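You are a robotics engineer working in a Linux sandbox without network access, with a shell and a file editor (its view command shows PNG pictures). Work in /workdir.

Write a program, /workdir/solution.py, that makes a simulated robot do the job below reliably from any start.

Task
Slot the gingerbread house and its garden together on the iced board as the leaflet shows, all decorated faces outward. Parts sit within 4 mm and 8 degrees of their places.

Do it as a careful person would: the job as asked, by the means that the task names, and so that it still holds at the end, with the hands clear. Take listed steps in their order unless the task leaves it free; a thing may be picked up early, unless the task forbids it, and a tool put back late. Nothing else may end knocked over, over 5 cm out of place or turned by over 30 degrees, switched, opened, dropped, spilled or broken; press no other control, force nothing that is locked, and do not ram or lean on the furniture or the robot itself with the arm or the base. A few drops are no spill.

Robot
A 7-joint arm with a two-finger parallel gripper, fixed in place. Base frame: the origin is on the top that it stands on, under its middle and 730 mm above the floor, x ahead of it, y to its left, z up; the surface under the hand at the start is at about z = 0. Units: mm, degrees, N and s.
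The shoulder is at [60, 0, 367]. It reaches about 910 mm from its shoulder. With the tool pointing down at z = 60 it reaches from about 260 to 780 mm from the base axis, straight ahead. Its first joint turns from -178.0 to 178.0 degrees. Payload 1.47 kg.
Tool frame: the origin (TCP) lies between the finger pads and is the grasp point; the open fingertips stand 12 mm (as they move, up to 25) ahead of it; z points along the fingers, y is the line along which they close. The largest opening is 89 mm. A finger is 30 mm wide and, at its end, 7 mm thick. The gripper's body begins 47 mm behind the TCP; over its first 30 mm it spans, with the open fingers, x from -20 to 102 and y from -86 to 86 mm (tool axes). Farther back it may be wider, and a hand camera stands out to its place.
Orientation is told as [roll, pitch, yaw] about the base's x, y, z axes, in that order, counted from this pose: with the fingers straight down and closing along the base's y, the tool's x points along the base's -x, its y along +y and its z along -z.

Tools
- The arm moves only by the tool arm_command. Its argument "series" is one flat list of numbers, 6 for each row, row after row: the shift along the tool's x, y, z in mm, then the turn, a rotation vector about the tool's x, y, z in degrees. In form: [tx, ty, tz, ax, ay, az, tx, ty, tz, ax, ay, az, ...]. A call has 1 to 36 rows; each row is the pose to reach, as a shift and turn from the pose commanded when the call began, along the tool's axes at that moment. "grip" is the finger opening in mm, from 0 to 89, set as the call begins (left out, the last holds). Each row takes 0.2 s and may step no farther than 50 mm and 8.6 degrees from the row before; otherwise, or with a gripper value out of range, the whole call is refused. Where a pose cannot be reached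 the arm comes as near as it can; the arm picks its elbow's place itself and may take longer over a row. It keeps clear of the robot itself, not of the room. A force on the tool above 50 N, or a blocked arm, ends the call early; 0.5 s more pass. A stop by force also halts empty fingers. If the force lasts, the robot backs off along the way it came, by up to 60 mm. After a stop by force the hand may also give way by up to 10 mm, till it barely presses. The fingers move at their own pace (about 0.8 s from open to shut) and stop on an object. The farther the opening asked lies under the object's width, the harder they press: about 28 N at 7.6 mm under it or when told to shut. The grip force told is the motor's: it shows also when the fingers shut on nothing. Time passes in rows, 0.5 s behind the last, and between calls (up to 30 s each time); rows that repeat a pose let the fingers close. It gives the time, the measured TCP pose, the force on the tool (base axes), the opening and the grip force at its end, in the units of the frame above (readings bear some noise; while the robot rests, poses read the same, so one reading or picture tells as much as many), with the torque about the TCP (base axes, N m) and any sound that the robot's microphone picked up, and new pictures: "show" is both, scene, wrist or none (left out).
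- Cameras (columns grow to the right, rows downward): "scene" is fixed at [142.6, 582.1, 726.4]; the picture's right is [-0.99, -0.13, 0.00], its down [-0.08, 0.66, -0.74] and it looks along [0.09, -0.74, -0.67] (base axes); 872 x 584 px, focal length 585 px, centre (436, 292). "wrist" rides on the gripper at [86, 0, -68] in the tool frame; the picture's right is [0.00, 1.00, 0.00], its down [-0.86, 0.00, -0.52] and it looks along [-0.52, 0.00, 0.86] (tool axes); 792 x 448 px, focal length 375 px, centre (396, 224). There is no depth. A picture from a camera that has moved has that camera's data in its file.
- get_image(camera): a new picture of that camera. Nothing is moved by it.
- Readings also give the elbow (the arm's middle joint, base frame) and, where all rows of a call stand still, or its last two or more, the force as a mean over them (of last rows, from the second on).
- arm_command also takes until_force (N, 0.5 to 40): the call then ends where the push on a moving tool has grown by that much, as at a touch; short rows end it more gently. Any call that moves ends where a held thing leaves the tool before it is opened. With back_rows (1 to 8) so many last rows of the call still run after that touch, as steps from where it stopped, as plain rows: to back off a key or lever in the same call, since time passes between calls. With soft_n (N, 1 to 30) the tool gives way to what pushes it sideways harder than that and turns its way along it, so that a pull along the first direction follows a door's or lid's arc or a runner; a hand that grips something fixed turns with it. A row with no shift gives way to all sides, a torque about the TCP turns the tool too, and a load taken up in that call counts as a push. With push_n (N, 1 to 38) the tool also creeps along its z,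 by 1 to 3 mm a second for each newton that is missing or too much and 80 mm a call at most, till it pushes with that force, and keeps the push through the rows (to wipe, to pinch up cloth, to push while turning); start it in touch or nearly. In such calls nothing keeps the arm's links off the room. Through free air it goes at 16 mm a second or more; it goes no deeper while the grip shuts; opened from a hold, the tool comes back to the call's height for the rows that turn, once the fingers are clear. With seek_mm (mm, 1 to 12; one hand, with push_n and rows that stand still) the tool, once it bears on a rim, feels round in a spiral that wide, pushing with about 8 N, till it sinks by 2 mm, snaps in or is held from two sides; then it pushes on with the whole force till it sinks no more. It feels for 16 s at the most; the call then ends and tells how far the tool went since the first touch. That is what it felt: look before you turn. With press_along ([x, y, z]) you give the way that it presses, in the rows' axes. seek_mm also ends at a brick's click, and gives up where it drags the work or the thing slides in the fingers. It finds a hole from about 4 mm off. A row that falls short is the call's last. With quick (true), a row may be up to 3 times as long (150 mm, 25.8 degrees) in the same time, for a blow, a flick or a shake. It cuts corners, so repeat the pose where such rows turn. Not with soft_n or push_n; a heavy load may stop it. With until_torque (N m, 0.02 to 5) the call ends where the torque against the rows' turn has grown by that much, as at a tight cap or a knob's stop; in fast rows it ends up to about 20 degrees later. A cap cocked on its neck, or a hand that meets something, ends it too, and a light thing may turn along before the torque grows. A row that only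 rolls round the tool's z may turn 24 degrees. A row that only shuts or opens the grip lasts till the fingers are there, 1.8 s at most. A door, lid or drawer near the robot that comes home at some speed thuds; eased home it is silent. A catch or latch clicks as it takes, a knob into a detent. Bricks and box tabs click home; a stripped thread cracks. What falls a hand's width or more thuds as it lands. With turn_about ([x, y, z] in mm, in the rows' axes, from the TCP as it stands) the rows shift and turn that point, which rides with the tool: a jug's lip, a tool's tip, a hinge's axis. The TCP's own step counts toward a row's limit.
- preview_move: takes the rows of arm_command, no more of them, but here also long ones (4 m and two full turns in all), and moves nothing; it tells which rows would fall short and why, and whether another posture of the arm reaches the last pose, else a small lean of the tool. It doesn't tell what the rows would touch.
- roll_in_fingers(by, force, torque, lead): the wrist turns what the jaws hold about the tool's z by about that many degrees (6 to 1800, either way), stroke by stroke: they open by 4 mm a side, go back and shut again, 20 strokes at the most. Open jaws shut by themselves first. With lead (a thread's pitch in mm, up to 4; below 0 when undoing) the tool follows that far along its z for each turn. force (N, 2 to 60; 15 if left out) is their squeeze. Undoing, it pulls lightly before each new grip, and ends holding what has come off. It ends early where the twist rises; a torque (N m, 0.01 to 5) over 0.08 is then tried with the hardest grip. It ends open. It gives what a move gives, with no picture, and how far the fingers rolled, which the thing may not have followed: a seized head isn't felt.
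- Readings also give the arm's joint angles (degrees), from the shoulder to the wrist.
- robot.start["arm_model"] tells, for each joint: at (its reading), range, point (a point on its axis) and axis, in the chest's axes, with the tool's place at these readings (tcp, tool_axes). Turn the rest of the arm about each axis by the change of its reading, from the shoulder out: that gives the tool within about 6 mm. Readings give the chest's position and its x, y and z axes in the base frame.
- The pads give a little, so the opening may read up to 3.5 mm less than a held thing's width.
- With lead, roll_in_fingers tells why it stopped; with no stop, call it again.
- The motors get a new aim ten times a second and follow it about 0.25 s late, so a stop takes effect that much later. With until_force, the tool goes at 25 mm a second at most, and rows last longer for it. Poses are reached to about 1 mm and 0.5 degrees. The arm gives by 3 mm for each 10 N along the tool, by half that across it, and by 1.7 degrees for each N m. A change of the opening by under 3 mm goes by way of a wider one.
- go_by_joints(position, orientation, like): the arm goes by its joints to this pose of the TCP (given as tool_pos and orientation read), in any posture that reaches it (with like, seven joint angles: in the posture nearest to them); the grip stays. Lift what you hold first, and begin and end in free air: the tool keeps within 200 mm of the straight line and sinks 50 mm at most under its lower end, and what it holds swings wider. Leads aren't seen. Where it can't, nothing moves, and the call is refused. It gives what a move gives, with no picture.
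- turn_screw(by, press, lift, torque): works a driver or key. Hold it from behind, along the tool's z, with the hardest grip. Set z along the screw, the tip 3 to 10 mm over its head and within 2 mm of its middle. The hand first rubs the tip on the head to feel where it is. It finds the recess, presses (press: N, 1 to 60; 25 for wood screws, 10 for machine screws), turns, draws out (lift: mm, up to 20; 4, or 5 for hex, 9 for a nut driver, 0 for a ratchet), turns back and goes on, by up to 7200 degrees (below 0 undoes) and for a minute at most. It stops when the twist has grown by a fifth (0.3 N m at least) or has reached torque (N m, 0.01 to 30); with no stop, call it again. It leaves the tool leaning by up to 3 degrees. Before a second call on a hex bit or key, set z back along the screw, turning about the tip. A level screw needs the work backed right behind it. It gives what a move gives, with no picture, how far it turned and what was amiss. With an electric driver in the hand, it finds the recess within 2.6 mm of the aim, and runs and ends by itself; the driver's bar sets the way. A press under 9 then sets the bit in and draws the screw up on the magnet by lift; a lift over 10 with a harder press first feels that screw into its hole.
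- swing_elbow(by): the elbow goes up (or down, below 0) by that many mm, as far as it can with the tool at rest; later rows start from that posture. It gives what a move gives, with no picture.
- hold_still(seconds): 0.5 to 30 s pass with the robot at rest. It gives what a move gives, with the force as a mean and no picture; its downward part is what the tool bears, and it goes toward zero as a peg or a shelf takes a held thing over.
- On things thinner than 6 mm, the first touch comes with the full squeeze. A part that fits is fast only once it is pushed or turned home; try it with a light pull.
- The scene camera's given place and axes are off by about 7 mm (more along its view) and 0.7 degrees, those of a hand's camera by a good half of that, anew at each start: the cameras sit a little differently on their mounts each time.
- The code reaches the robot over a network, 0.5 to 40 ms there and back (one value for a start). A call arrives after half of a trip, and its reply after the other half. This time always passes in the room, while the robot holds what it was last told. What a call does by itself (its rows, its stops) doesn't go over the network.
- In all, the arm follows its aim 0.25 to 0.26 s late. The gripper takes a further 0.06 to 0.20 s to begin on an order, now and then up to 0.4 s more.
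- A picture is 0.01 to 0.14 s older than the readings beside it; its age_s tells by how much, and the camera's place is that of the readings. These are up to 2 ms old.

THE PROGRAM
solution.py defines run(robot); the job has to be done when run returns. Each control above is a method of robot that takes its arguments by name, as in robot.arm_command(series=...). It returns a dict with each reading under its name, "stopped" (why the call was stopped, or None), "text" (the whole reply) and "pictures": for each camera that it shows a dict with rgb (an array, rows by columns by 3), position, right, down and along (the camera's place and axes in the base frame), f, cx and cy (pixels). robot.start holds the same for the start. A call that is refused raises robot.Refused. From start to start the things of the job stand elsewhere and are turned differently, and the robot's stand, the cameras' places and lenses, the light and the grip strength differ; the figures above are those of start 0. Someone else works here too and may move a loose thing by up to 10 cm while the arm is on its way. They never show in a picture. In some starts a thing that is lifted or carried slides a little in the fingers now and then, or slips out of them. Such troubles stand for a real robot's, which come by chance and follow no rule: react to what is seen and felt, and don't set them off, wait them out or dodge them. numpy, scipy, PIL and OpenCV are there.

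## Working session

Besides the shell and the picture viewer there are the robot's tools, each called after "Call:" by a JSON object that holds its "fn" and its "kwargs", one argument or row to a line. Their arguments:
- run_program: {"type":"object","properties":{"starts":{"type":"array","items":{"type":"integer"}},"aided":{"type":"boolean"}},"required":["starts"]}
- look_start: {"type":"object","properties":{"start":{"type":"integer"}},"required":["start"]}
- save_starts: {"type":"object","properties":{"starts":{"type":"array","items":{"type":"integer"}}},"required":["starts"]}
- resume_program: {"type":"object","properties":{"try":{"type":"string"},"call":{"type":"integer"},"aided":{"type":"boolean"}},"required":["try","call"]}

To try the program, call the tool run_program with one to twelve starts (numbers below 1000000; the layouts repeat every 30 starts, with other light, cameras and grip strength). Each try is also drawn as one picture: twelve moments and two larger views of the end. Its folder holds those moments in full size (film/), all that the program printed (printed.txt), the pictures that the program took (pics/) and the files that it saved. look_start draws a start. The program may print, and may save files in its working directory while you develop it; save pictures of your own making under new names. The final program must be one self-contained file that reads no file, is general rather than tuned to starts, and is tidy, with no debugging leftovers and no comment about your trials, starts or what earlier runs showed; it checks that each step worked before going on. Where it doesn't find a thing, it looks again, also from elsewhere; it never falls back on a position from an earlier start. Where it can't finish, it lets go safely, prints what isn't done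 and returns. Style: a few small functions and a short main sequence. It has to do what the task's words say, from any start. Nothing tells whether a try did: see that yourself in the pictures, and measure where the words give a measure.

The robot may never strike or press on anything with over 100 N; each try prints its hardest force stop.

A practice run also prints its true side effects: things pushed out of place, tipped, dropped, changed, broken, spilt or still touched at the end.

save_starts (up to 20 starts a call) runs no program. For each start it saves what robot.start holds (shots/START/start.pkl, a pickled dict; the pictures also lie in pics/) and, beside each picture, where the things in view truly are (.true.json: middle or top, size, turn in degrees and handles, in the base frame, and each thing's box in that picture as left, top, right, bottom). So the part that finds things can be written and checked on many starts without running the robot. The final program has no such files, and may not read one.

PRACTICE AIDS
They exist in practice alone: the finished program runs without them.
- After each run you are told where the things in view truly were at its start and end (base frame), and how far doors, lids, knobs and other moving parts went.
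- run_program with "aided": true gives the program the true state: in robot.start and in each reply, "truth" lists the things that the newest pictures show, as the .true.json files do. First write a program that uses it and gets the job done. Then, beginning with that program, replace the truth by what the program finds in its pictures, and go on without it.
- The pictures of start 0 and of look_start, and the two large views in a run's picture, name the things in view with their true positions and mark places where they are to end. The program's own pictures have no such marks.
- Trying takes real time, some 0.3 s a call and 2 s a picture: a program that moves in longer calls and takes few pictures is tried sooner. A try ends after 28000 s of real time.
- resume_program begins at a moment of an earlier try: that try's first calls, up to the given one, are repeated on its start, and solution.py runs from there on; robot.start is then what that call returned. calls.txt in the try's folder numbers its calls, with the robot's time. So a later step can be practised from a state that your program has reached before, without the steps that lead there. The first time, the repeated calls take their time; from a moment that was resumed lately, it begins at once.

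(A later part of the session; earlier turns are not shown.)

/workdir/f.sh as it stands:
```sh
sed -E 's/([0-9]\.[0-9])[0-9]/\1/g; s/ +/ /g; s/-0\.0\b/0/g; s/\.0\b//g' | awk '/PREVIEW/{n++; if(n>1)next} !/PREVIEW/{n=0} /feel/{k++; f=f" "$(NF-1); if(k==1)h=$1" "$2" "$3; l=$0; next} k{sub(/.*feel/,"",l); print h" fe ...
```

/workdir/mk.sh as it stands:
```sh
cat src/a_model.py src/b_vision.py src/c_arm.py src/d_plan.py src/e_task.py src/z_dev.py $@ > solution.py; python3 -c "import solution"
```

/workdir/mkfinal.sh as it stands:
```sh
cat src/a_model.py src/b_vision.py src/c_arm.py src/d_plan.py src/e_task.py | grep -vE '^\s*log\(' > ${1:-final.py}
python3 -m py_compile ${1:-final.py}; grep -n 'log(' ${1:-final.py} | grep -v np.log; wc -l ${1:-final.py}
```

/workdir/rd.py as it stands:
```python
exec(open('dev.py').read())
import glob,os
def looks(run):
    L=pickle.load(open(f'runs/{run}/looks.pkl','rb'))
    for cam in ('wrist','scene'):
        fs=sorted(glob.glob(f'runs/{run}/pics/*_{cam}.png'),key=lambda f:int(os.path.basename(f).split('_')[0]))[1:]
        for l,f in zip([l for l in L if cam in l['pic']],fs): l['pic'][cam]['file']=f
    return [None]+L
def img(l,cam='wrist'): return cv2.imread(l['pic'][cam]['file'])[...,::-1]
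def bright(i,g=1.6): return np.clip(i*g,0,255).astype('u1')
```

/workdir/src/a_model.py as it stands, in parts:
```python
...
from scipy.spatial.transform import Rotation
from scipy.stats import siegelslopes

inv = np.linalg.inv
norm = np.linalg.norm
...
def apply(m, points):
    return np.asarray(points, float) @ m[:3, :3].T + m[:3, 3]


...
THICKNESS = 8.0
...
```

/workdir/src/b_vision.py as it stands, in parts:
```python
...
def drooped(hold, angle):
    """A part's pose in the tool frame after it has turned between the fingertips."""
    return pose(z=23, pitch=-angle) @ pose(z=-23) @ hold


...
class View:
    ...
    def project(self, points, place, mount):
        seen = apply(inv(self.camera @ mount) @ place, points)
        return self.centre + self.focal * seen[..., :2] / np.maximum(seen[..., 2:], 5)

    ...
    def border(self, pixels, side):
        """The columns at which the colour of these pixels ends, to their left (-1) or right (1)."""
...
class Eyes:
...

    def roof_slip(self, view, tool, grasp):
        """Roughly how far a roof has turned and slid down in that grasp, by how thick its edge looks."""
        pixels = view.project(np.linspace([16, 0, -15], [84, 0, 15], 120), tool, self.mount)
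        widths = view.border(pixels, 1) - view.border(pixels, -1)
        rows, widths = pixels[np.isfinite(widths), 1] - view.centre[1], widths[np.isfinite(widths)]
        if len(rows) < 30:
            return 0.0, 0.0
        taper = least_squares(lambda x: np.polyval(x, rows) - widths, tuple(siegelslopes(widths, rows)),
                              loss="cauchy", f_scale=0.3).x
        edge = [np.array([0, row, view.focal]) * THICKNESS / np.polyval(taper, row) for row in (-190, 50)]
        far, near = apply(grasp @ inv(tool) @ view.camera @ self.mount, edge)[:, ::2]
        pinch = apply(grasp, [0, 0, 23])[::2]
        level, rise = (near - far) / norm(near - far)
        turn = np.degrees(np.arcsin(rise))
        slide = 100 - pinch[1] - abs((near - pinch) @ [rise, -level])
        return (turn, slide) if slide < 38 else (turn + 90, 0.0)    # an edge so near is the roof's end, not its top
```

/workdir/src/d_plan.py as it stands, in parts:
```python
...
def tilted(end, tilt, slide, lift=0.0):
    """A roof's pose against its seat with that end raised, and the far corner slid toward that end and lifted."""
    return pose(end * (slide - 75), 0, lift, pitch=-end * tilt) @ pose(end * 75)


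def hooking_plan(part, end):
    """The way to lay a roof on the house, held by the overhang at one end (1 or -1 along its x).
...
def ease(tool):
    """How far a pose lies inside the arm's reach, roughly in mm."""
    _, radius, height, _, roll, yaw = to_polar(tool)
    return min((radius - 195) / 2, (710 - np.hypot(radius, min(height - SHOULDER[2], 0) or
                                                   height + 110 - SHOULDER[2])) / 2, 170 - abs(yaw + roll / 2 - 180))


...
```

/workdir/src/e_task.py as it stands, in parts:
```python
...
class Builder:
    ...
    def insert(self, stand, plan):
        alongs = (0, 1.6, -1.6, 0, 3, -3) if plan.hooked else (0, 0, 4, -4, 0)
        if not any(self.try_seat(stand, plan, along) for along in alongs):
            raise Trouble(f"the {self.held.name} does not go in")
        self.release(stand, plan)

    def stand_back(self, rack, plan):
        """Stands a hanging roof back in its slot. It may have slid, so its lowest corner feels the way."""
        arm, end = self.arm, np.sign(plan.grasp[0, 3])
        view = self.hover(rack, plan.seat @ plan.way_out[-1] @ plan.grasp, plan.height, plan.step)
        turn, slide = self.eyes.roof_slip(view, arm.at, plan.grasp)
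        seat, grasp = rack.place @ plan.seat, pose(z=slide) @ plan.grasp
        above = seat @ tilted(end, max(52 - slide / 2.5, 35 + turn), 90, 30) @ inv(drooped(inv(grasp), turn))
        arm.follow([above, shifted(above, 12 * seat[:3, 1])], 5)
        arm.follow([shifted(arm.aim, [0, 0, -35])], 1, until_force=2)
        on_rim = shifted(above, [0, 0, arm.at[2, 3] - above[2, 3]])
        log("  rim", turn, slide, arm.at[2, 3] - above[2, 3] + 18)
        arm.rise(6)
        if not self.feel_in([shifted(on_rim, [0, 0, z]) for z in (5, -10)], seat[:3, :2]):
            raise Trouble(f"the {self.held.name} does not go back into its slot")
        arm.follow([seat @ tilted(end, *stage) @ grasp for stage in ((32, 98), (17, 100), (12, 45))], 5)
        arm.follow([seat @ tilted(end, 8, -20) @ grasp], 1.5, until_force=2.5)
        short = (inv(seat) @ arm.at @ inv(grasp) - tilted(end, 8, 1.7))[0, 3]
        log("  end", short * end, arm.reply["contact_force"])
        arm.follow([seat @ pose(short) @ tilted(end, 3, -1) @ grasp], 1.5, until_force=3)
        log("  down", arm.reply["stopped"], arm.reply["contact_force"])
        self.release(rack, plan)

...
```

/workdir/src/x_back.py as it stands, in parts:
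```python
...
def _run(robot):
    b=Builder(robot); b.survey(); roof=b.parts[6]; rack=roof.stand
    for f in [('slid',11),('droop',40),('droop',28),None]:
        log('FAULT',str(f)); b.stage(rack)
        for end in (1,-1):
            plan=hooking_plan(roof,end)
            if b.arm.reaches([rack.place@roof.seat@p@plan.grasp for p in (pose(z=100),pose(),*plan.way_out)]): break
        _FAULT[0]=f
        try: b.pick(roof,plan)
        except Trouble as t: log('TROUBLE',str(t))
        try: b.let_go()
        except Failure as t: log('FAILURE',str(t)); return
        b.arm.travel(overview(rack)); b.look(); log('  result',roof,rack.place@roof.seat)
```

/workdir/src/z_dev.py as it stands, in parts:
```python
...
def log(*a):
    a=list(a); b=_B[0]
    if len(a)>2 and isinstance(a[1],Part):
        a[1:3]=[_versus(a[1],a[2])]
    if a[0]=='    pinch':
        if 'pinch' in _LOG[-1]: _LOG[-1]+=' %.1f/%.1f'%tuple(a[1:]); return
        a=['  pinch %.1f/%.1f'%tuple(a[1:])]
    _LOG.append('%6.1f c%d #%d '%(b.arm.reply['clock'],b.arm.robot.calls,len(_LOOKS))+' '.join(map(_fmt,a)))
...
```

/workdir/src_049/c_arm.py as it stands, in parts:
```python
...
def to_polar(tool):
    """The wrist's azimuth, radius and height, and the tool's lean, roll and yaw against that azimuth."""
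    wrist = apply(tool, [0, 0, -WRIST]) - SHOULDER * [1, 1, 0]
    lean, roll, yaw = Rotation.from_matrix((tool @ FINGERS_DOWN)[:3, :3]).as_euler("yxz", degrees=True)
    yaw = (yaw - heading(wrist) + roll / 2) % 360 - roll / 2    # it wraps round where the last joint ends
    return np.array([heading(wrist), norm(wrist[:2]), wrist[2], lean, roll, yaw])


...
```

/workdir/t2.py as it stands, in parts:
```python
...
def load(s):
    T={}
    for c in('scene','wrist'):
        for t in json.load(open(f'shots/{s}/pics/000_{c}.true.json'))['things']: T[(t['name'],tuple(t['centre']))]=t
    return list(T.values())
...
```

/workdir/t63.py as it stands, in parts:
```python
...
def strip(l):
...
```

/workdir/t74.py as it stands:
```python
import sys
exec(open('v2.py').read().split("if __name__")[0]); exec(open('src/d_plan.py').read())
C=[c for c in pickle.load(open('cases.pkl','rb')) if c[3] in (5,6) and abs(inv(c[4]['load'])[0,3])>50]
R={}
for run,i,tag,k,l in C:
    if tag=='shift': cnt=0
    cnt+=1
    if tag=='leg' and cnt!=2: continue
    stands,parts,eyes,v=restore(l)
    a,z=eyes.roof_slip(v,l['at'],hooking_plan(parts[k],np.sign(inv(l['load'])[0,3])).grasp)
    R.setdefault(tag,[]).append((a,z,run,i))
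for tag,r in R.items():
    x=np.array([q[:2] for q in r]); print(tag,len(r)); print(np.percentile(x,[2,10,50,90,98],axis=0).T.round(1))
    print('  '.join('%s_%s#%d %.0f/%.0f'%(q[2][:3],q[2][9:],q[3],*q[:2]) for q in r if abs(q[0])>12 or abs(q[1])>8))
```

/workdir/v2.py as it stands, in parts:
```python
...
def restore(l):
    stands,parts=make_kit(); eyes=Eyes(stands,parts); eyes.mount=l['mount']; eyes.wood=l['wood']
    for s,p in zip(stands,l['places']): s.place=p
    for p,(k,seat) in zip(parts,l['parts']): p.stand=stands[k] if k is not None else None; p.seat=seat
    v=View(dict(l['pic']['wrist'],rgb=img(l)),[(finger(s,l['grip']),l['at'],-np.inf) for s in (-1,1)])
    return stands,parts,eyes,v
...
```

Call:
{"fn": "run_program", "kwargs": {
  "starts": [4,8,1,13],
  "aided": true
}}

```text
start 4: the program ran to its end; ended at 551 s after 399 calls; force stops 0; side effects: none; picture: runs/051_start4/film.png
truly, at the start (base frame, mm): iced board middle [248.0, 240.0, 10.0], turned -88.0 degrees; ridge biscuit middle [386.0, -117.0, 36.0], turned -104.0 degrees; door gable middle [328.0, 560.0, 63.0], turned -90.0 degrees; window gable middle [367.0, 560.0, 63.0], turned -90.0 degrees; chimney biscuit middle [225.0, -163.0, 36.0], turned -104.0 degrees; gingerbread man middle [314.0, -11.0, 44.0], turned -104.0 degrees; snowman biscuit middle [293.0, -93.0, 45.0], turned -104.0 degrees; wall biscuit middle [172.0, 560.0, 43.0], turned -90.0 degrees; roof biscuit middle [250.0, 560.0, 56.0], turned -90.0 degrees; forked tree biscuit middle [272.0, -175.0, 47.0], turned -104.0 degrees; pointed tree biscuit middle [361.0, -22.0, 51.0], turned -104.0 degrees; fence biscuit middle [268.0, 1.0, 30.0], turned -104.0 degrees; wall biscuit middle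 [211.0, 560.0, 43.0], turned -90.0 degrees; roof biscuit middle [289.0, 560.0, 56.0], turned -90.0 degrees; forked tree biscuit middle [318.0, -187.0, 47.0], turned -104.0 degrees; pointed tree biscuit middle [340.0, -105.0, 51.0], turned -104.0 degrees
truly, at the end (base frame, mm): iced board middle [248.0, 240.0, 10.0], turned -88.0 degrees; ridge biscuit middle [386.0, -117.0, 36.0], turned -104.0 degrees; door gable middle [328.0, 561.0, 63.0], turned -90.0 degrees; window gable middle [367.0, 561.0, 63.0], turned -90.0 degrees; chimney biscuit middle [225.0, -163.0, 36.0], turned -104.0 degrees; gingerbread man middle [314.0, -11.0, 44.0], turned -104.0 degrees; snowman biscuit middle [293.0, -93.0, 45.0], turned -104.0 degrees; wall biscuit middle [172.0, 562.0, 43.0], turned -90.0 degrees; roof biscuit middle [250.0, 563.0, 56.0], turned -90.0 degrees; forked tree biscuit middle [272.0, -175.0, 47.0], turned -104.0 degrees; pointed tree biscuit middle [361.0, -22.0, 51.0], turned -104.0 degrees; fence biscuit middle [268.0, 1.0, 30.0], turned -104.0 degrees; wall biscuit middle [211.0, 562.0, 43.0], turned -90.0 degrees; roof biscuit middle [289.0, 561.0, 56.0], turned -90.0 degrees; forked tree biscuit middle [318.0, -187.0, 47.0], turned -104.0 degrees; pointed tree biscuit middle [340.0, -105.0, 51.0], turned -104.0 degrees
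cpu 9 clock 551.1 last:  551.1 c398 #37   result true[-1.6 0.2 0.0] yaw 0 tilt 0

start 8: the program ran to its end; ended at 227 s after 207 calls; force stops 0; side effects: none; picture: runs/051_start8/film.png
truly, at the start (base frame, mm): iced board middle [252.0, 331.0, 10.0], turned -83.0 degrees; ridge biscuit middle [373.0, 4.0, 36.0], turned -76.0 degrees; door gable middle [305.0, 662.0, 63.0], turned -93.0 degrees; window gable middle [344.0, 660.0, 63.0], turned -93.0 degrees; chimney biscuit middle [253.0, -113.0, 36.0], turned -76.0 degrees; gingerbread man middle [260.0, 64.0, 44.0], turned -76.0 degrees; snowman biscuit middle [280.0, -19.0, 45.0], turned -76.0 degrees; wall biscuit middle [149.0, 669.0, 43.0], turned -93.0 degrees; roof biscuit middle [227.0, 665.0, 56.0], turned -93.0 degrees; forked tree biscuit middle [300.0, -101.0, 47.0], turned -76.0 degrees; pointed tree biscuit middle [307.0, 75.0, 51.0], turned -76.0 degrees; fence biscuit middle [213.0, 53.0, 30.0], turned -76.0 degrees; wall biscuit middle [188.0, 667.0, 43.0], turned -93.0 degrees; roof biscuit middle [266.0, 663.0, 56.0], turned -93.0 degrees; forked tree biscuit middle [346.0, -90.0, 47.0], turned -76.0 degrees; pointed tree biscuit middle [327.0, -7.0, 51.0], turned -76.0 degrees
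truly, at the end (base frame, mm): iced board middle [252.0, 331.0, 10.0], turned -83.0 degrees; ridge biscuit middle [373.0, 4.0, 36.0], turned -76.0 degrees; door gable middle [305.0, 661.0, 63.0], turned -93.0 degrees; window gable middle [344.0, 660.0, 63.0], turned -93.0 degrees; chimney biscuit middle [253.0, -113.0, 36.0], turned -76.0 degrees; gingerbread man middle [260.0, 64.0, 44.0], turned -76.0 degrees; snowman biscuit middle [280.0, -19.0, 45.0], turned -76.0 degrees; wall biscuit middle [149.0, 668.0, 43.0], turned -93.0 degrees; roof biscuit middle [219.0, 555.0, 65.0], turned -91.0 degrees; forked tree biscuit middle [300.0, -101.0, 47.0], turned -76.0 degrees; pointed tree biscuit middle [307.0, 75.0, 51.0], turned -76.0 degrees; fence biscuit middle [213.0, 53.0, 30.0], turned -76.0 degrees; wall biscuit middle [188.0, 667.0, 43.0], turned -93.0 degrees; roof biscuit middle [266.0, 663.0, 56.0], turned -93.0 degrees; forked tree biscuit middle [346.0, -90.0, 47.0], turned -76.0 degrees; pointed tree biscuit middle [327.0, -7.0, 51.0], turned -76.0 degrees
cpu 8 clock 226.7 last:  226.7 c206 #14 FAILURE the left roof has had to be set down

start 1: the program ran to its end; ended at 896 s after 731 calls; force stops 0; side effects: none; picture: runs/051_start1/film.png
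truly, at the start (base frame, mm): iced board middle [278.0, 28.0, 10.0], turned -88.0 degrees; ridge biscuit middle [276.0, -286.0, 36.0], turned -87.0 degrees; door gable middle [291.0, 312.0, 63.0], turned -92.0 degrees; chimney biscuit middle [137.0, -380.0, 36.0], turned -87.0 degrees; gingerbread man middle [175.0, -207.0, 44.0], turned -87.0 degrees; snowman biscuit middle [180.0, -292.0, 45.0], turned -87.0 degrees; wall biscuit middle [135.0, 317.0, 43.0], turned -92.0 degrees; roof biscuit middle [213.0, 314.0, 56.0], turned -92.0 degrees; forked tree biscuit middle [185.0, -377.0, 47.0], turned -87.0 degrees; pointed tree biscuit middle [223.0, -204.0, 51.0], turned -87.0 degrees; fence biscuit middle [127.0, -210.0, 30.0], turned -87.0 degrees; wall biscuit middle [174.0, 316.0, 43.0], turned -92.0 degrees; roof biscuit middle [252.0, 313.0, 56.0], turned -92.0 degrees; forked tree biscuit middle [233.0, -374.0, 47.0], turned -87.0 degrees; pointed tree biscuit middle [228.0, -289.0, 51.0], turned -87.0 degrees; fence biscuit middle [132.0, -295.0, 30.0], turned -87.0 degrees
truly, at the end (base frame, mm): iced board middle [278.0, 28.0, 10.0], turned -88.0 degrees; ridge biscuit middle [276.0, -286.0, 36.0], turned -87.0 degrees; door gable middle [290.0, 313.0, 63.0], turned -92.0 degrees; window gable middle [329.0, 311.0, 63.0], turned -92.0 degrees; chimney biscuit middle [137.0, -380.0, 36.0], turned -87.0 degrees; gingerbread man middle [175.0, -207.0, 44.0], turned -87.0 degrees; snowman biscuit middle [180.0, -292.0, 45.0], turned -87.0 degrees; wall biscuit middle [135.0, 320.0, 43.0], turned -92.0 degrees; roof biscuit middle [213.0, 317.0, 56.0], turned -92.0 degrees; forked tree biscuit middle [185.0, -377.0, 47.0], turned -87.0 degrees;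 pointed tree biscuit middle [223.0, -204.0, 51.0], turned -87.0 degrees; fence biscuit middle [127.0, -210.0, 30.0], turned -87.0 degrees; wall biscuit middle [174.0, 318.0, 43.0], turned -92.0 degrees; roof biscuit middle [252.0, 315.0, 56.0], turned -92.0 degrees; forked tree biscuit middle [233.0, -374.0, 47.0], turned -87.0 degrees; pointed tree biscuit middle [228.0, -289.0, 51.0], turned -87.0 degrees
cpu 9 clock 896.3 last:  896.3 c730 #37   result true[-1.6 0.4 0.0] yaw 0 tilt 0

start 13: the program ran to its end; ended at 256 s after 239 calls; force stops 0; side effects: none; picture: runs/051_start13/film.png
truly, at the start (base frame, mm): iced board middle [500.0, 93.0, 10.0], turned -135.0 degrees; ridge biscuit middle [313.0, -160.0, 36.0], turned -110.0 degrees; door gable middle [717.0, 332.0, 63.0], turned -116.0 degrees; window gable middle [752.0, 315.0, 63.0], turned -116.0 degrees; chimney biscuit middle [148.0, -189.0, 36.0], turned -110.0 degrees; gingerbread man middle [253.0, -47.0, 44.0], turned -110.0 degrees; snowman biscuit middle [223.0, -126.0, 45.0], turned -110.0 degrees; wall biscuit middle [576.0, 400.0, 43.0], turned -116.0 degrees; roof biscuit middle [647.0, 366.0, 56.0], turned -116.0 degrees; forked tree biscuit middle [193.0, -206.0, 47.0], turned -110.0 degrees; pointed tree biscuit middle [298.0, -63.0, 51.0], turned -110.0 degrees; fence biscuit middle [208.0, -30.0, 30.0], turned -110.0 degrees; wall biscuit middle [611.0, 383.0, 43.0], turned -116.0 degrees; roof biscuit middle [682.0, 349.0, 56.0], turned -116.0 degrees; forked tree biscuit middle [238.0, -223.0, 47.0], turned -110.0 degrees; pointed tree biscuit middle [268.0, -143.0, 51.0], turned -110.0 degrees
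truly, at the end (base frame, mm): iced board middle [500.0, 93.0, 10.0], turned -135.0 degrees; ridge biscuit middle [313.0, -160.0, 36.0], turned -110.0 degrees; door gable middle [716.0, 331.0, 63.0], turned -116.0 degrees; window gable middle [752.0, 314.0, 63.0], turned -116.0 degrees; chimney biscuit middle [148.0, -189.0, 36.0], turned -110.0 degrees; gingerbread man middle [253.0, -47.0, 44.0], turned -110.0 degrees; snowman biscuit middle [223.0, -126.0, 45.0], turned -110.0 degrees; wall biscuit middle [576.0, 399.0, 43.0], turned -116.0 degrees; roof biscuit middle [595.0, 277.0, 69.0], turned -116.0 degrees; forked tree biscuit middle [193.0, -206.0, 47.0], turned -110.0 degrees; pointed tree biscuit middle [298.0, -63.0, 51.0], turned -110.0 degrees; fence biscuit middle [208.0, -30.0, 30.0], turned -110.0 degrees; wall biscuit middle [611.0, 382.0, 43.0], turned -116.0 degrees; roof biscuit middle [681.0, 348.0, 56.0], turned -116.0 degrees; fence biscuit middle [178.0, -109.0, 30.0], turned -110.0 degrees; large biscuit holder middle [664.0, 357.0, 9.0], turned -116.0 degrees
cpu 8 clock 255.7 last:  255.7 c238 #14 FAILURE the left roof has had to be set down
```

```bash
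cd /workdir && for s in 4 8 1 13; do echo == $s; grep -vE 'pinch|high|sight| leg |there|shift|grasp|placed|survey' runs/051_start$s/log.txt | sh f.sh 130 | head -40; done
```

```text
== 4
 51.4 c42 #9 FAULT ('slid', 11)
 162.3 c143 #13 slip -21.5 34.1
 162.3 c143 #13 TROUBLE the left roof has slid in the fingers
 176.2 c148 #14 rim -21.4 33.4 -1.3
182.9 c151 #14 feel x1: 22 last [0 0] 22 23
 195.7 c153 #14 end -5.4 [-0.1 0.5 -0.3]
 198 c154 #14 down stopped in row 9: the force on the tool changed by as much as was asked; the commanded pose now lies on the row
 206.3 c162 #16 result true[-0.2 0.4 0] yaw 0 tilt 0
 206.3 c162 #16 FAULT ('droop', 40)
 261.2 c207 #20 slip 16.1 11.7
 274.9 c212 #21 rim 17.3 10.9 2.4
281.6 c215 #21 feel x1: 22 last [0.9 0.5] 22 23
 297.6 c218 #21 end -21.6 [0.2 -0.4 -1.6]
 300.1 c219 #21 down None [0.1 0.7 0]
 308 c227 #23 result true[-0.2 0.5 0] yaw -0 tilt 0
 308 c227 #23 FAULT ('droop', 28)
 388.3 c298 #27 slip 25.5 1.4
 403 c303 #28 rim 26 1 0.4
409.9 c306 #28 feel x1: 22 last [0 -0.4] 22 23
 425.1 c309 #28 end -4.1 [-0.3 -0.5 -0.2]
 427.1 c310 #28 down stopped in row 8: the force on the tool changed by as much as was asked; the commanded pose now lies on the r
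 435.3 c318 #30 result true[-1.4 0.5 0] yaw 0 tilt 0
 435.3 c318 #30 FAULT None
 506.3 c379 #34 slip 0.2 0
 520.4 c384 #35 rim 0.1 0.2 0.4
527.1 c387 #35 feel x1: 22 last [-0.4 0.4] 22 23
 540.7 c389 #35 end -0.5 [1.3 0.3 -1]
 542.9 c390 #35 down stopped in row 8: the force on the tool changed by as much as was asked; the commanded pose now lies on the r
 551.1 c398 #37 result true[-1.6 0.2 0] yaw 0 tilt 0
== 8
 52.5 c41 #9 FAULT ('slid', 11)
 148.5 c121 #13 slip -18.1 30.5
 148.5 c121 #13 TROUBLE the left roof has slid in the fingers
 151.5 c125 #14 SHORT arm_command [82.1 69.5 -24.1 25.9 15.3 111.1 -16.8] s far as the arm can: row 21 (row 21: the arm is stretch
 164 c126 #14 rim -17.9 30.4 -3.6
 164.7 c128 #14 SHORT arm_command [80.2 74.2 -19.8 21.2 12.5 110.2 -15.3] as far as the arm can: row 2 (row 2: the arm is stretche
166.4 c129 #14 feel x10: 0 0 2 2 2 2 1 1 2 2 last [10.3 -2.1] 2 23
 187 c157 #14 SHORT arm_command [79.2 71.2 -10.9 26.2 4.7 106.8 -13.8] as far as the arm can: row 1 (row 1: the arm is stretched; 
189.2 c159 #14 feel x1: 2 last [10.3 -2.1] 2 23
 189.2 c160 #14 SHORT arm_command [79 72 -10.8 24.7 4.8 107.5 -13.5] as far as the arm can: row 1 (row 1: the arm is stretched; sh
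191.4 c162 #14 feel x10: 2 2 2 2 2 2 2 2 2 2 last [9.5 -2.2] 2 23
 211.9 c190 #14 SHORT arm_command [78.3 74 -9.1 20.9 3.5 109.2 -13] as far as the arm can: row 1 (row 1: the arm is stretched; sho
214.1 c192 #14 feel x1: 2 last [9.5 -2.2] 2 23
 214.1 c193 #14 SHORT arm_command [78.3 74 -9.1 20.9 3.5 109.2 -13] as far as the arm can: row 1 (row 1: the arm is stretched; sho
216.3 c195 #14 feel x3: 2 2 2 last [9.8 -2.1] 2 23
 226.7 c206 #14 FAILURE the left roof has had to be set down
== 1
 52 c40 #9 FAULT ('slid', 11)
 296.5 c274 #13 slip -20.6 31.4
 296.5 c274 #13 TROUBLE the left roof has slid in the fingers
 310.3 c279 #14 rim -20.1 30.8 -1
317 c282 #14 feel x1: 22 last [0 0.1] 22 23
 329.3 c284 #14 end -3.4 [0.3 0.1 0.5]
 331 c285 #14 down stopped in row 6: the force on the tool changed by as much as was asked; the commanded pose now lies on the row
 342.6 c295 #16 result true[-1.7 -0.3 0] yaw 0 tilt 0
 342.6 c295 #16 FAULT ('droop', 40)
 471.9 c416 #19 SHORT arm_command [79.7 -57.8 -95.5 181.1 -89.7 30.3 -11.5] row 10 (row 10: joint 4 at its end (1 is at the should
 474.4 c417 #19 SHORT arm_command [79.8 -59.2 -95.6 181 -89.8 31.7 -11.4] n: row 1 (row 1: joint 4 at its end (1 is at the shoulde
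 482.3 c420 #20 slip 23.5 0.1
 496.6 c425 #21 rim 23.7 -0.3 0.7
503.3 c428 #21 feel x1: 22 last [-0.5 -0.3] 22 23
 517.6 c430 #21 end -2.6 [-0.5 -0.3 -0.9]
 520.5 c431 #21 down None [-0.4 0.1 -0.4]
 532.5 c441 #23 result true[-2 0.5 0] yaw -1 tilt 0
 532.5 c441 #23 FAULT ('droop', 28)
 671.3 c567 #27 slip 12.5 -0.7
 685.3 c572 #28 rim 12.5 -0.7 -0.1
692 c575 #28 feel x1: 22 last [0 -0.3] 22 23
 705.6 c577 #28 end -1.7 [0.4 0.6 -0.2]
 706.6 c578 #28 down stopped in row 2: the force on the tool changed by as much as was asked; the commanded pose now lies on the r
 718 c588 #30 result true[-2.1 0.4 0] yaw 0 tilt 0
 718 c588 #30 FAULT None
 848.4 c709 #34 slip 2.1 -3
 862.4 c714 #35 rim 2.2 -3.3 -0.4
869.2 c717 #35 feel x1: 21 last [0.3 0.1] 21 23
 882.8 c719 #35 end -0.1 [-0.5 -0.4 -0.8]
 883.9 c720 #35 down stopped in row 3: the force on the tool changed by as much as was asked; the commanded pose now lies on the r
 896.3 c730 #37 result true[-1.6 0.4 0] yaw 0 tilt 0
== 13
 54 c39 #9 FAULT ('slid', 11)
 178.5 c153 #13 slip -20.2 32.4
 178.5 c153 #13 TROUBLE the left roof has slid in the fingers
 182.1 c157 #14 SHORT arm_command [36 71.1 -11.9 21.7 -4 110.4 -35.2] s far as the arm can: row 20 (row 20: the arm is stretched; 
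 194.4 c158 #14 rim -20.3 32.7 0.8
 195.1 c160 #14 SHORT arm_command [36.1 73.2 -12 22.5 -3.2 107.1 -34.2] as far as the arm can: row 3 (row 3: the arm is stretched;
197.2 c161 #14 feel x10: 0 0 1 2 2 2 2 2 2 4 last [12 -6.9] 4 23
 216.7 c189 #14 SHORT arm_command [36.8 73.5 -13.1 22.3 -1.6 106.6 -33.9] as far as the arm can: row 1 (row 1: the arm is stretche
218.9 c191 #14 feel x1: 4 last [12.1 -6.9] 4 23
 218.9 c192 #14 SHORT arm_command [36.6 74.3 -13.1 20.8 -1.6 107.3 -33.9] as far as the arm can: row 1 (row 1: the arm is stretche
221.1 c194 #14 feel x10: 4 3 3 3 3 4 4 4 4 5 last [11.4 -7.6] 5 23
 241 c222 #14 SHORT arm_command [37 71.8 -12.7 25.5 -1.8 105.1 -33.4] as far as the arm can: row 1 (row 1: the arm is stretched; s
243.2 c224 #14 feel x1: 4 last [11.8 -7.6] 4 23
 243.2 c225 #14 SHORT arm_command [37 72.4 -12.7 24.3 -1.9 105.5 -33.8] as far as the arm can: row 1 (row 1: the arm is stretched;
245.3 c227 #14 feel x3: 3 3 3 last [11 -6.9] 3 23
 255.7 c238 #14 FAILURE the left roof has had to be set down
```

```bash
cd /workdir && python3 - <<'E'
s=open('src/e_task.py').read()
s=s.replace('''        above = seat @ tilted(end, max(52 - slide / 2.5, 35 + turn), 90, 30) @ inv(drooped(inv(grasp), turn))
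''','''        above = max((seat @ tilted(end, tilt, 90, 30) @ inv(drooped(inv(grasp), turn)) for tilt in (52, 40, 64, 28)),
                    key=lambda tool: min(ease(tool), 10))
''').replace("((32, 98), (17, 100), (12, 45))","((28, 98), (17, 100), (12, 45))")
open('src/e_task.py','w').write(s)
s=open('src/x_back.py').read()
s=s.replace("[('slid',11),('droop',40),('droop',28),None]","[('slid',11),None,('droop',40)]")
open('src/x_back.py','w').write(s)
E
sh mk.sh src/x_back.py
```

```text
(no output)
```

Call:
{"fn": "run_program", "kwargs": {
  "starts": [8,13,3],
  "aided": true
}}

```text
start 8: the program ran to its end; ended at 219 s after 197 calls; force stops 0; side effects: none; picture: runs/052_start8/film.png
truly, at the start (base frame, mm): iced board middle [252.0, 331.0, 10.0], turned -83.0 degrees; ridge biscuit middle [373.0, 4.0, 36.0], turned -76.0 degrees; door gable middle [305.0, 662.0, 63.0], turned -93.0 degrees; window gable middle [344.0, 660.0, 63.0], turned -93.0 degrees; chimney biscuit middle [253.0, -113.0, 36.0], turned -76.0 degrees; gingerbread man middle [260.0, 64.0, 44.0], turned -76.0 degrees; snowman biscuit middle [280.0, -19.0, 45.0], turned -76.0 degrees; wall biscuit middle [149.0, 669.0, 43.0], turned -93.0 degrees; roof biscuit middle [227.0, 665.0, 56.0], turned -93.0 degrees; forked tree biscuit middle [300.0, -101.0, 47.0], turned -76.0 degrees; pointed tree biscuit middle [307.0, 75.0, 51.0], turned -76.0 degrees; fence biscuit middle [213.0, 53.0, 30.0], turned -76.0 degrees; wall biscuit middle [188.0, 667.0, 43.0], turned -93.0 degrees; roof biscuit middle [266.0, 663.0, 56.0], turned -93.0 degrees; forked tree biscuit middle [346.0, -90.0, 47.0], turned -76.0 degrees; pointed tree biscuit middle [327.0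, -7.0, 51.0], turned -76.0 degrees
truly, at the end (base frame, mm): iced board middle [252.0, 331.0, 10.0], turned -83.0 degrees; ridge biscuit middle [373.0, 4.0, 36.0], turned -76.0 degrees; door gable middle [305.0, 661.0, 63.0], turned -93.0 degrees; window gable middle [344.0, 660.0, 63.0], turned -93.0 degrees; chimney biscuit middle [253.0, -113.0, 36.0], turned -76.0 degrees; gingerbread man middle [260.0, 64.0, 44.0], turned -76.0 degrees; snowman biscuit middle [280.0, -19.0, 45.0], turned -76.0 degrees; wall biscuit middle [149.0, 668.0, 43.0], turned -93.0 degrees; roof biscuit middle [221.0, 550.0, 68.0], turned -93.0 degrees; forked tree biscuit middle [300.0, -101.0, 47.0], turned -76.0 degrees; pointed tree biscuit middle [307.0, 75.0, 51.0], turned -76.0 degrees; fence biscuit middle [213.0, 53.0, 30.0], turned -76.0 degrees; wall biscuit middle [188.0, 667.0, 43.0], turned -93.0 degrees; roof biscuit middle [266.0, 663.0, 56.0], turned -93.0 degrees; forked tree biscuit middle [346.0, -90.0, 47.0], turned -76.0 degrees; pointed tree biscuit middle [327.0, -7.0, 51.0], turned -76.0 degrees
cpu 8 clock 219.4 last:  219.4 c196 #13 FAILURE the left roof has had to be set down

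start 13: the program ran to its end; ended at 463 s after 335 calls; force stops 0; side effects: none; picture: runs/052_start13/film.png
truly, at the start (base frame, mm): iced board middle [500.0, 93.0, 10.0], turned -135.0 degrees; ridge biscuit middle [313.0, -160.0, 36.0], turned -110.0 degrees; door gable middle [717.0, 332.0, 63.0], turned -116.0 degrees; window gable middle [752.0, 315.0, 63.0], turned -116.0 degrees; chimney biscuit middle [148.0, -189.0, 36.0], turned -110.0 degrees; gingerbread man middle [253.0, -47.0, 44.0], turned -110.0 degrees; snowman biscuit middle [223.0, -126.0, 45.0], turned -110.0 degrees; wall biscuit middle [576.0, 400.0, 43.0], turned -116.0 degrees; roof biscuit middle [647.0, 366.0, 56.0], turned -116.0 degrees; forked tree biscuit middle [193.0, -206.0, 47.0], turned -110.0 degrees; pointed tree biscuit middle [298.0, -63.0, 51.0], turned -110.0 degrees; fence biscuit middle [208.0, -30.0, 30.0], turned -110.0 degrees; wall biscuit middle [611.0, 383.0, 43.0], turned -116.0 degrees; roof biscuit middle [682.0, 349.0, 56.0], turned -116.0 degrees; forked tree biscuit middle [238.0, -223.0, 47.0], turned -110.0 degrees; pointed tree biscuit middle [268.0, -143.0, 51.0], turned -110.0 degrees
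truly, at the end (base frame, mm): iced board middle [500.0, 93.0, 10.0], turned -135.0 degrees; door gable middle [717.0, 333.0, 63.0], turned -116.0 degrees; window gable middle [752.0, 316.0, 63.0], turned -116.0 degrees; chimney biscuit middle [148.0, -189.0, 36.0], turned -110.0 degrees; gingerbread man middle [253.0, -47.0, 44.0], turned -110.0 degrees; snowman biscuit middle [223.0, -126.0, 45.0], turned -110.0 degrees; wall biscuit middle [577.0, 401.0, 43.0], turned -116.0 degrees; roof biscuit middle [648.0, 368.0, 56.0], turned -116.0 degrees; forked tree biscuit middle [193.0, -206.0, 47.0], turned -110.0 degrees; fence biscuit middle [208.0, -30.0, 30.0], turned -110.0 degrees; wall biscuit middle [612.0, 384.0, 43.0], turned -116.0 degrees; roof biscuit middle [682.0, 350.0, 56.0], turned -116.0 degrees; forked tree biscuit middle [238.0, -223.0, 47.0], turned -110.0 degrees; fence biscuit middle [178.0, -109.0, 30.0], turned -110.0 degrees; large biscuit holder middle [664.0, 358.0, 9.0], turned -116.0 degrees; white pillar middle [763.0, 520.0, 60.0], turned -135.0 degrees
cpu 8 clock 463.1 last:  463.1 c334 #30   result true[-2.2 0.9 0.0] yaw -0 tilt 0

start 3: the program ran to its end; ended at 488 s after 381 calls; force stops 0; side effects: none; picture: runs/052_start3/film.png
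truly, at the start (base frame, mm): iced board middle [279.0, 40.0, 10.0], turned -98.0 degrees; ridge biscuit middle [298.0, -321.0, 36.0], turned -82.0 degrees; door gable middle [286.0, 350.0, 63.0], turned -89.0 degrees; window gable middle [325.0, 351.0, 63.0], turned -89.0 degrees; chimney biscuit middle [168.0, -426.0, 36.0], turned -82.0 degrees; gingerbread man middle [191.0, -251.0, 44.0], turned -82.0 degrees; snowman biscuit middle [203.0, -335.0, 45.0], turned -82.0 degrees; wall biscuit middle [130.0, 347.0, 43.0], turned -89.0 degrees; roof biscuit middle [208.0, 349.0, 56.0], turned -89.0 degrees; forked tree biscuit middle [216.0, -419.0, 47.0], turned -82.0 degrees; pointed tree biscuit middle [239.0, -244.0, 51.0], turned -82.0 degrees; fence biscuit middle [144.0, -257.0, 30.0], turned -82.0 degrees; wall biscuit middle [169.0, 348.0, 43.0], turned -89.0 degrees; roof biscuit middle [247.0, 349.0, 56.0], turned -89.0 degrees; forked tree biscuit middle [263.0, -412.0, 47.0], turned -82.0 degrees; pointed tree biscuit middle [251.0, -328.0, 51.0], turned -82.0 degrees
truly, at the end (base frame, mm): iced board middle [279.0, 40.0, 10.0], turned -98.0 degrees; ridge biscuit middle [298.0, -321.0, 36.0], turned -82.0 degrees; door gable middle [286.0, 350.0, 63.0], turned -89.0 degrees; window gable middle [325.0, 351.0, 63.0], turned -89.0 degrees; chimney biscuit middle [168.0, -426.0, 36.0], turned -82.0 degrees; gingerbread man middle [191.0, -251.0, 44.0], turned -82.0 degrees; snowman biscuit middle [203.0, -335.0, 45.0], turned -82.0 degrees; wall biscuit middle [130.0, 347.0, 43.0], turned -89.0 degrees; roof biscuit middle [209.0, 299.0, 65.0], turned 91.0 degrees; forked tree biscuit middle [216.0, -419.0, 47.0], turned -82.0 degrees; pointed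 tree biscuit middle [239.0, -244.0, 51.0], turned -82.0 degrees; fence biscuit middle [144.0, -257.0, 30.0], turned -82.0 degrees; wall biscuit middle [169.0, 348.0, 43.0], turned -89.0 degrees; roof biscuit middle [247.0, 350.0, 56.0], turned -89.0 degrees; forked tree biscuit middle [263.0, -412.0, 47.0], turned -82.0 degrees; pointed tree biscuit middle [251.0, -328.0, 51.0], turned -82.0 degrees
cpu 8 clock 487.7 last:  487.7 c380 #28 FAILURE the left roof has had to be set down
```

```bash
cd /workdir && for s in 8 13 3; do echo == $s; grep -vE 'pinch|high|sight| leg |there|shift|grasp|placed|survey| down ' runs/052_start$s/log.txt | sh f.sh 130 | head -30; done
```

```text
== 8
 52.8 c41 #9 FAULT ('slid', 11)
 206.7 c188 #12 SHORT arm_command [61.1 86.8 87.5 31.5 93.5 -89.7 -175.1] row 13 (row 13: joint 7 at its end (1 is at the shoulder
 212 c190 #13 slip -15 32.4
 212 c190 #13 TROUBLE the left roof has slid in the fingers
 212 c192 #13 SHORT arm_command [62.2 84.4 88.3 28.9 93.9 -92.3 -176.5] row 4 (row 4: joint 6, 7 at its end (1 is at the shoulder)
 219.4 c196 #13 FAILURE the left roof has had to be set down
== 13
 53.5 c39 #9 FAULT ('slid', 11)
 165.7 c137 #13 slip -20.5 32
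 165.7 c137 #13 TROUBLE the left roof has slid in the fingers
 179.1 c142 #14 rim -20.4 31.8 -1.2
185.9 c145 #14 feel x1: 22 last [0 -0.2] 22 23
 197.2 c147 #14 end -4.1 [0.4 -0.8 0.7]
 210.3 c157 #16 result true[-1.9 0.6 0] yaw -0 tilt 0
 210.3 c157 #16 FAULT None
 278.8 c215 #20 slip -1.4 1.8
 292.3 c220 #21 rim -1.5 2.2 1.3
299 c223 #21 feel x1: 22 last [0.8 -0.5] 22 23
 311.2 c225 #21 end -1.9 [-0.3 0 0.3]
 323.3 c235 #23 result true[-2.2 0.1 0] yaw -0 tilt 0
 323.3 c235 #23 FAULT ('droop', 40)
 416.2 c314 #27 slip 15.5 2.5
 430.2 c319 #28 rim 15.5 2.4 0.5
437 c322 #28 feel x1: 22 last [0 0] 22 23
 450.3 c324 #28 end -1.3 [-0.1 -0.7 0.6]
 463.1 c334 #30 result true[-2.2 0.9 0] yaw -0 tilt 0
== 3
 55.1 c40 #9 FAULT ('slid', 11)
 163.9 c135 #13 slip -17.8 31.5
 163.9 c135 #13 TROUBLE the left roof has slid in the fingers
 178.8 c140 #14 rim -16.8 30.2 -0.2
185.6 c143 #14 feel x1: 22 last [0.3 0.8] 22 23
 200.9 c145 #14 end -2.5 [0.3 0.6 -0.8]
 215 c156 #16 result true[-2.4 -0.1 0] yaw -0 tilt 0
 215 c156 #16 FAULT None
 288.4 c219 #20 slip 2.4 -0.5
 301.5 c224 #21 rim 2.4 -0.2 4.2
308.3 c227 #21 feel x1: 22 last [-0.4 0.8] 22 23
 322.5 c229 #21 end -4.3 [0.4 -0.6 -1]
 336 c240 #23 result true[-2.7 -1.2 0] yaw -0 tilt 0
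 336 c240 #23 FAULT ('droop', 40)
 406.7 c295 #27 slip -26.8 28.3
 406.7 c295 #27 TROUBLE the left roof has slid in the fingers
 409.6 c299 #28 SHORT arm_command [93.1 56.8 -34.3 81.1 -175.3 -94.6 147.4] w 27 (row 27: joint 5, 6 at its end (1 is at the shoul
 423.1 c300 #28 rim -37.6 36.9 -2.6
 423.8 c302 #28 SHORT arm_command [90.7 61.8 -30.8 76.8 -175.4 -94.5 149.7] row 2 (row 2: joint 5, 6 at its end (1 is at the shoul
425.5 c303 #28 feel x10: 0 0 0 0 0 0 0 0 0 0 last [19.8 -2.2] 0 23
 445.1 c331 #28 SHORT arm_command [91.1 61.4 -31.1 76.9 -175.3 -94.8 149.7] row 1 (row 1: joint 5, 6 at its end (1 is at the shoul
447.3 c333 #28 feel x1: 0 last [18.6 -1.7] 0 23
 447.3 c334 #28 SHORT arm_command [91 61.5 -31.1 76.6 -175.3 -95.1 149.7] row 1 (row 1: joint 5, 6 at its end (1 is at the shoulde
449.5 c336 #28 feel x10: 0 0 0 0 0 0 0 0 0 0 last [16.6 -3] 0 23
 469.1 c364 #28 SHORT arm_command [91.8 60.7 -31.4 77.1 -175.5 -94.7 150] row 1 (row 1: joint 5, 6 at its end (1 is at the shoulde
471.3 c366 #28 feel x1: 0 last [16.6 -3] 0 23
 471.3 c367 #28 SHORT arm_command [91.8 60.7 -31.4 77.1 -175.5 -94.7 150] row 1 (row 1: joint 5, 6 at its end (1 is at the shoulde
473.4 c369 #28 feel x3: 0 0 0 last [16.6 -4.1] 0 23
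 487.7 c380 #28 FAILURE the left roof has had to be set down
```

```bash
cd /workdir && cat > t75.py <<'E'
exec(open('v2.py').read().split("if __name__")[0])
import glob
for r,idx in (('052_start8',range(9,14)),('052_start3',range(22,29))):
    L=pickle.load(open(f'runs/{r}/looks.pkl','rb'))
    for i in idx: print(r,i,np.round(to_polar(L[i-1]['at'])).astype(int).tolist(),np.round(L[i-1]['q']).astype(int).tolist())
n=0
for d in sorted(glob.glob('runs/04[0589]_*/looks.pkl')):
    r=d.split('/')[1]
    L=pickle.load(open(d,'rb')); last=-9
    for i,l in enumerate(L):
        q=l['q']; n+=1
        if q[5]<0 or abs(q[4])>120 or q[3]<5:
            if i>last+1: print(r,i+1,np.round(to_polar(l['at'])).astype(int).tolist(),np.round(q).astype(int).tolist())
            last=i
print(n)
E
python3 t75.py; sed -n '1,8p' runs/052_start8/log.txt | cut -c1-150
```

```text
052_start8 9 [74, 512, 540, 25, 0, 180] [99, 14, -26, 112, 12, 31, -8]
052_start8 10 [71, 477, 517, 33, 0, 196] [93, 11, -19, 119, 31, 20, -38]
052_start8 11 [71, 476, 382, 33, 0, 196] [78, 27, 1, 118, 61, 5, -68]
052_start8 12 [71, 477, 283, 33, 0, 197] [67, 44, 15, 103, 107, -4, -121]
052_start8 13 [74, 574, 393, 2, 0, 194] [61, 87, 88, 31, 94, -90, -175]
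052_start3 22 [46, 225, 407, 28, 0, 225] [51, -24, 13, 171, 70, 19, -92]
052_start3 23 [64, 423, 540, 0, 0, 180] [62, -6, 2, 130, 0, 56, 0]
052_start3 24 [41, 203, 516, 33, 0, 230] [41, -54, 8, 170, 42, 46, -69]
052_start3 25 [41, 202, 382, 33, 0, 230] [61, -21, 2, 172, 91, 16, -115]
052_start3 26 [41, 204, 282, 33, 0, 230] [55, 10, 0, 160, 133, 25, -166]
052_start3 27 [64, 339, 502, -29, 0, 207] [129, 55, -96, 125, -152, -80, 102]
052_start3 28 [64, 340, 501, -29, 0, 207] [129, 55, -96, 125, -152, -80, 102]
040_start211 37 [28, 208, 281, 33, 0, 240] [46, 10, -2, 161, 124, 28, -166]
040_start211 53 [28, 208, 282, 33, 0, 240] [45, 9, -1, 161, 123, 27, -165]
040_start213 38 [35, 234, 283, 33, 0, 236] [52, 12, -2, 156, 123, 26, -162]
040_start213 54 [35, 235, 283, 33, 0, 236] [51, 12, -2, 156, 122, 26, -161]
040_start213 98 [-72, 263, 391, 20, 0, 170] [-92, -9, 18, 170, -7, 0, 15]
040_start218 37 [66, 489, 283, 33, 0, 201] [53, 47, 27, 106, 79, -8, -102]
040_start218 48 [71, 477, 283, 33, 0, 196] [46, 52, 42, 108, 73, -20, -100]
040_start218 53 [86, 225, 569, -29, -60, 85] [124, -45, -24, 162, 12, -3, 76]
040_start222 37 [66, 361, 282, 33, 0, 206] [75, 29, 0, 128, 132, 12, -147]
040_start222 53 [67, 360, 283, 33, 0, 205] [76, 29, 0, 128, 133, 12, -147]
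040_start227 37 [13, 462, 282, 33, 0, 211] [-13, 49, 42, 112, 82, -12, -120]
040_start228 104 [-70, 289, 391, 20, 0, 181] [-43, -4, -33, 164, -23, 0, 16]
040_start228 114 [-60, 249, 396, 30, 0, 170] [-66, -5, -9, 154, -118, -3, 112]
040_start230 37 [62, 346, 282, 33, 0, 208] [76, 27, -5, 132, 130, 15, -145]
040_start230 53 [62, 346, 283, 33, 0, 208] [77, 27, -5, 132, 130, 15, -145]
040_start234 37 [65, 465, 282, 33, 0, 212] [47, 44, 32, 111, 86, -5, -119]
040_start234 52 [85, 245, 569, -29, -60, 84] [126, -40, -26, 158, 21, -5, 68]
045_start218 37 [66, 491, 281, 33, 0, 201] [54, 47, 26, 105, 81, -8, -104]
045_start218 48 [71, 475, 282, 33, 0, 197] [46, 52, 41, 109, 70, -20, -97]
045_start218 53 [87, 224, 568, -29, -60, 84] [124, -45, -24, 162, 12, -4, 76]
045_start220 95 [-95, 223, 344, 40, 0, 212] [-48, 25, -57, 167, -52, -56, 18]
045_start220 105 [-86, 171, 334, 50, 0, 204] [-118, -18, 48, 168, 149, 31, -148]
045_start222 37 [66, 362, 282, 33, 0, 206] [75, 29, 0, 128, 131, 12, -146]
045_start222 53 [67, 359, 281, 33, 0, 205] [76, 29, -1, 128, 133, 12, -147]
045_start223 58 [34, 298, 569, -29, -60, 86] [91, -33, -42, 149, 19, -7, 64]
045_start227 37 [13, 463, 280, 33, 0, 212] [-12, 48, 40, 112, 83, -10, -120]
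045_start227 52 [13, 462, 281, 33, 0, 211] [-12, 48, 41, 112, 83, -11, -120]
045_start229 37 [60, 385, 282, 33, 0, 210] [67, 31, 3, 124, 121, 12, -140]
045_start229 53 [60, 386, 282, 33, 0, 210] [67, 31, 3, 124, 122, 12, -141]
045_start232 37 [55, 270, 282, 33, 0, 200] [83, 20, -19, 144, 147, 20, -153]
045_start232 52 [55, 272, 382, 33, 0, 201] [77, 0, -8, 149, 120, 4, -126]
045_start234 37 [65, 465, 284, 33, 0, 212] [47, 44, 31, 112, 86, -5, -118]
045_start237 37 [26, 208, 282, 33, 0, 239] [47, 10, -5, 162, 124, 28, -165]
045_start237 53 [26, 207, 281, 33, 0, 240] [47, 10, -5, 162, 124, 28, -165]
045_start238 100 [-59, 208, 381, 35, 0, 181] [-4, -25, -73, 162, -127, 13, 100]
048_start1 37 [28, 208, 281, 33, 0, 240] [45, 10, -1, 161, 124, 27, -166]
048_start1 53 [28, 209, 282, 33, 0, 240] [45, 10, -1, 161, 124, 27, -165]
048_start218 37 [66, 490, 282, 33, 0, 201] [55, 46, 24, 105, 84, -6, -105]
048_start218 53 [66, 490, 281, 33, 0, 201] [51, 48, 29, 106, 77, -10, -101]
048_start234 37 [65, 465, 282, 33, 0, 212] [46, 45, 33, 111, 86, -6, -120]
048_start234 52 [65, 464, 283, 33, 0, 212] [46, 44, 33, 112, 85, -6, -118]
048_start248 37 [66, 489, 282, 33, 0, 201] [53, 47, 27, 106, 80, -8, -103]
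048_start248 53 [66, 488, 281, 33, 0, 201] [51, 48, 30, 105, 81, -10, -106]
048_start261 92 [-49, 283, 346, 40, 0, 136] [-156, -45, 96, 161, -39, -25, 89]
049_start271 38 [28, 208, 283, 33, 0, 240] [45, 9, -1, 161, 123, 27, -165]
049_start271 54 [28, 207, 282, 33, 0, 240] [44, 9, 1, 161, 124, 27, -166]
049_start273 37 [35, 235, 282, 33, 0, 236] [51, 12, -1, 156, 123, 26, -162]
049_start273 53 [35, 234, 282, 33, 0, 236] [51, 12, -1, 156, 123, 26, -162]
049_start273 97 [-71, 240, 383, 25, 0, 169] [-97, -9, 29, 174, 9, -10, 5]
049_start277 36 [68, 359, 382, 33, 0, 189] [32, 17, 46, 146, 41, -15, -47]
049_start277 52 [68, 361, 381, 33, 0, 188] [34, 17, 42, 147, 35, -15, -41]
049_start278 37 [66, 490, 282, 33, 0, 201] [54, 47, 26, 105, 83, -8, -105]
049_start278 53 [66, 490, 281, 33, 0, 201] [52, 48, 29, 105, 79, -10, -103]
049_start280 102 [-81, 223, 382, 35, 0, 198] [-79, -8, 13, 156, 133, 5, -135]
049_start281 37 [40, 193, 282, 33, 0, 230] [121, -68, -124, 163, -132, 28, 26]
049_start281 53 [40, 194, 281, 33, 0, 230] [121, -69, -124, 162, -132, 29, 26]
4723
  12.4 c10 #3   REFUSED go_by_joints it found no way there; nothing moved
  52.8 c41 #9 survey [2.32 0.91 -4.58 -0.35 -0.06 -0.16] [0.94 0.91 0.94]
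  52.8 c41 #9 FAULT ('slid', 11)
  61.6 c46 #10   high large rack True 0.97
  63.9 c48 #11   sight large rack 0.88 [0.47 0.30 -0.14]
  63.9 c48 #11   there true[-0.7 -0.0 0.0] yaw -0 tilt 0
  69.1 c51 #11   pinch 8.1/0.1 7.9/3.2 7.8/0.0 8.2/1.0 8.0/0.2 8.0/0.0 8.0/1.7 8.0/0.1 8.4/0.0 7.7/3.6 8.0/3.1 8.2/0.5 8.0/1.8 7.9/0.8 8.0/0.1 8.2/3.7
 121.4 c104 #11   grasp [1.28 0.16 -0.40 -0.01 0.20 -0.30] 4.30
```

```bash
cd /workdir && python3 - <<'E'
s=open('src/b_vision.py').read()
a=s.index('    def roof_slip(self')
s=s[:a]+'''    def roof_slip(self, view, tool, grasp):
        """Roughly how far a roof has turned and slid down in that grasp, by how thick its edge looks."""
        def misfit(slip):
            x, _, z = apply(grasp @ drooped(np.eye(4), -slip[0]), edge).T
            return np.nansum(np.log1p(np.maximum(abs(x) - 75, z + slip[1] - 100) ** 2)) + 0.2 * abs(slip[1])

        pixels = view.project(np.linspace([16, 0, -15], [84, 0, 15], 120), tool, self.mount)
        widths = view.border(pixels, 1) - view.border(pixels, -1)
        rays = np.insert(pixels - view.centre, 2, view.focal, axis=1)
        edge = apply(inv(tool) @ view.camera @ self.mount, rays * THICKNESS / widths[:, None])
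        return min(((turn, slide) for turn in range(-30, 61, 2) for slide in range(-8, 39, 2)), key=misfit)
'''
s=s.replace("+ 0.2 * abs(slip[1])","+ 0.2 * norm(slip)")
open('src/b_vision.py','w').write(s)
s=open('src/a_model.py').read().replace("from scipy.stats import siegelslopes\n","")
open('src/a_model.py','w').write(s)
E
cat > t76.py <<'E'
exec(open('v2.py').read().split("if __name__")[0]); exec(open('src/d_plan.py').read())
import glob,time
for d in sorted(glob.glob('runs/05[0-2]_*')):
    r=d[5:]; L=looks(r); print(r,end=': ')
    for l in open(d+'/log.txt'):
        w=l.split()
        if w[3]=='FAULT': f=''.join(w[4:]).strip("()").replace("'","")
        if w[3]=='slip':
            lk=L[int(w[2][1:])]; stands,parts,eyes,v=restore(lk); t=time.time()
            print(f,'%.0f/%.0f>'%(float(w[4]),float(w[5]))+'%d/%d'%eyes.roof_slip(v,lk['at'],hooking_plan(parts[6],np.sign(inv(lk['load'])[0,3])).grasp),end=' | ')
    print('%.2fs'%(time.time()-t))
E
python3 t76.py; python3 t74.py
```

```text
050_start0: None 2/-0>2/0 | slid,11 -20/33>-20/34 | slid,5 -11/16>-12/16 | droop,20 16/1>18/0 | 0.05s
050_start4: None -1/1>-2/2 | slid,11 -19/32>-18/32 | 0.05s
051_start1: slid,11 -21/31>-20/30 | droop,40 24/0>26/-2 | droop,28 13/-1>16/-4 | None 2/-3>4/-4 | 0.05s
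051_start13: slid,11 -20/32>-20/32 | 0.05s
051_start4: slid,11 -22/34>-22/34 | droop,40 16/12>42/0 | droop,28 26/1>28/0 | None 0/-0>0/0 | 0.05s
051_start8: slid,11 -18/31>-18/30 | 0.05s
052_start13: slid,11 -21/32>-20/32 | None -1/2>-2/2 | droop,40 16/3>16/2 | 0.05s
052_start3: slid,11 -18/32>-18/32 | None 2/-1>2/0 | droop,40 -27/28>42/0 | 0.05s
052_start8: slid,11 -15/32>-14/32 | 0.05s
shift 88
[[-2. -2.  0.  2.  4.]
 [-2.  0.  2.  4.  4.]]

leg 88
[[-5. -2.  2.  8. 10.]
 [-4. -2.  0.  2.  2.]]
045_218#49 18/-4  048_1#54 -20/30
held 104
[[-6.  -3.4  2.  12.  60. ]
 [-2.   0.   2.  18.4 31.9]]
040_222#61 -6/10  040_234#43 14/2  045_218#44 16/0  045_218#55 20/6  045_218#56 50/2  045_218#57 60/2  045_218#58 60/2  045_218#59 60/0  045_218#60 60/2  045_229#61 6/10  048_1#61 -16/30  048_1#62 -6/30  048_1#63 -4/30  048_1#64 -2/30  048_1#65 8/30  048_1#66 8/30  048_1#72 8/32  048_1#73 8/32  048_1#74 10/30  048_1#75 10/32  048_1#76 28/22  048_14#61 -6/10  049_274#61 0/10
```

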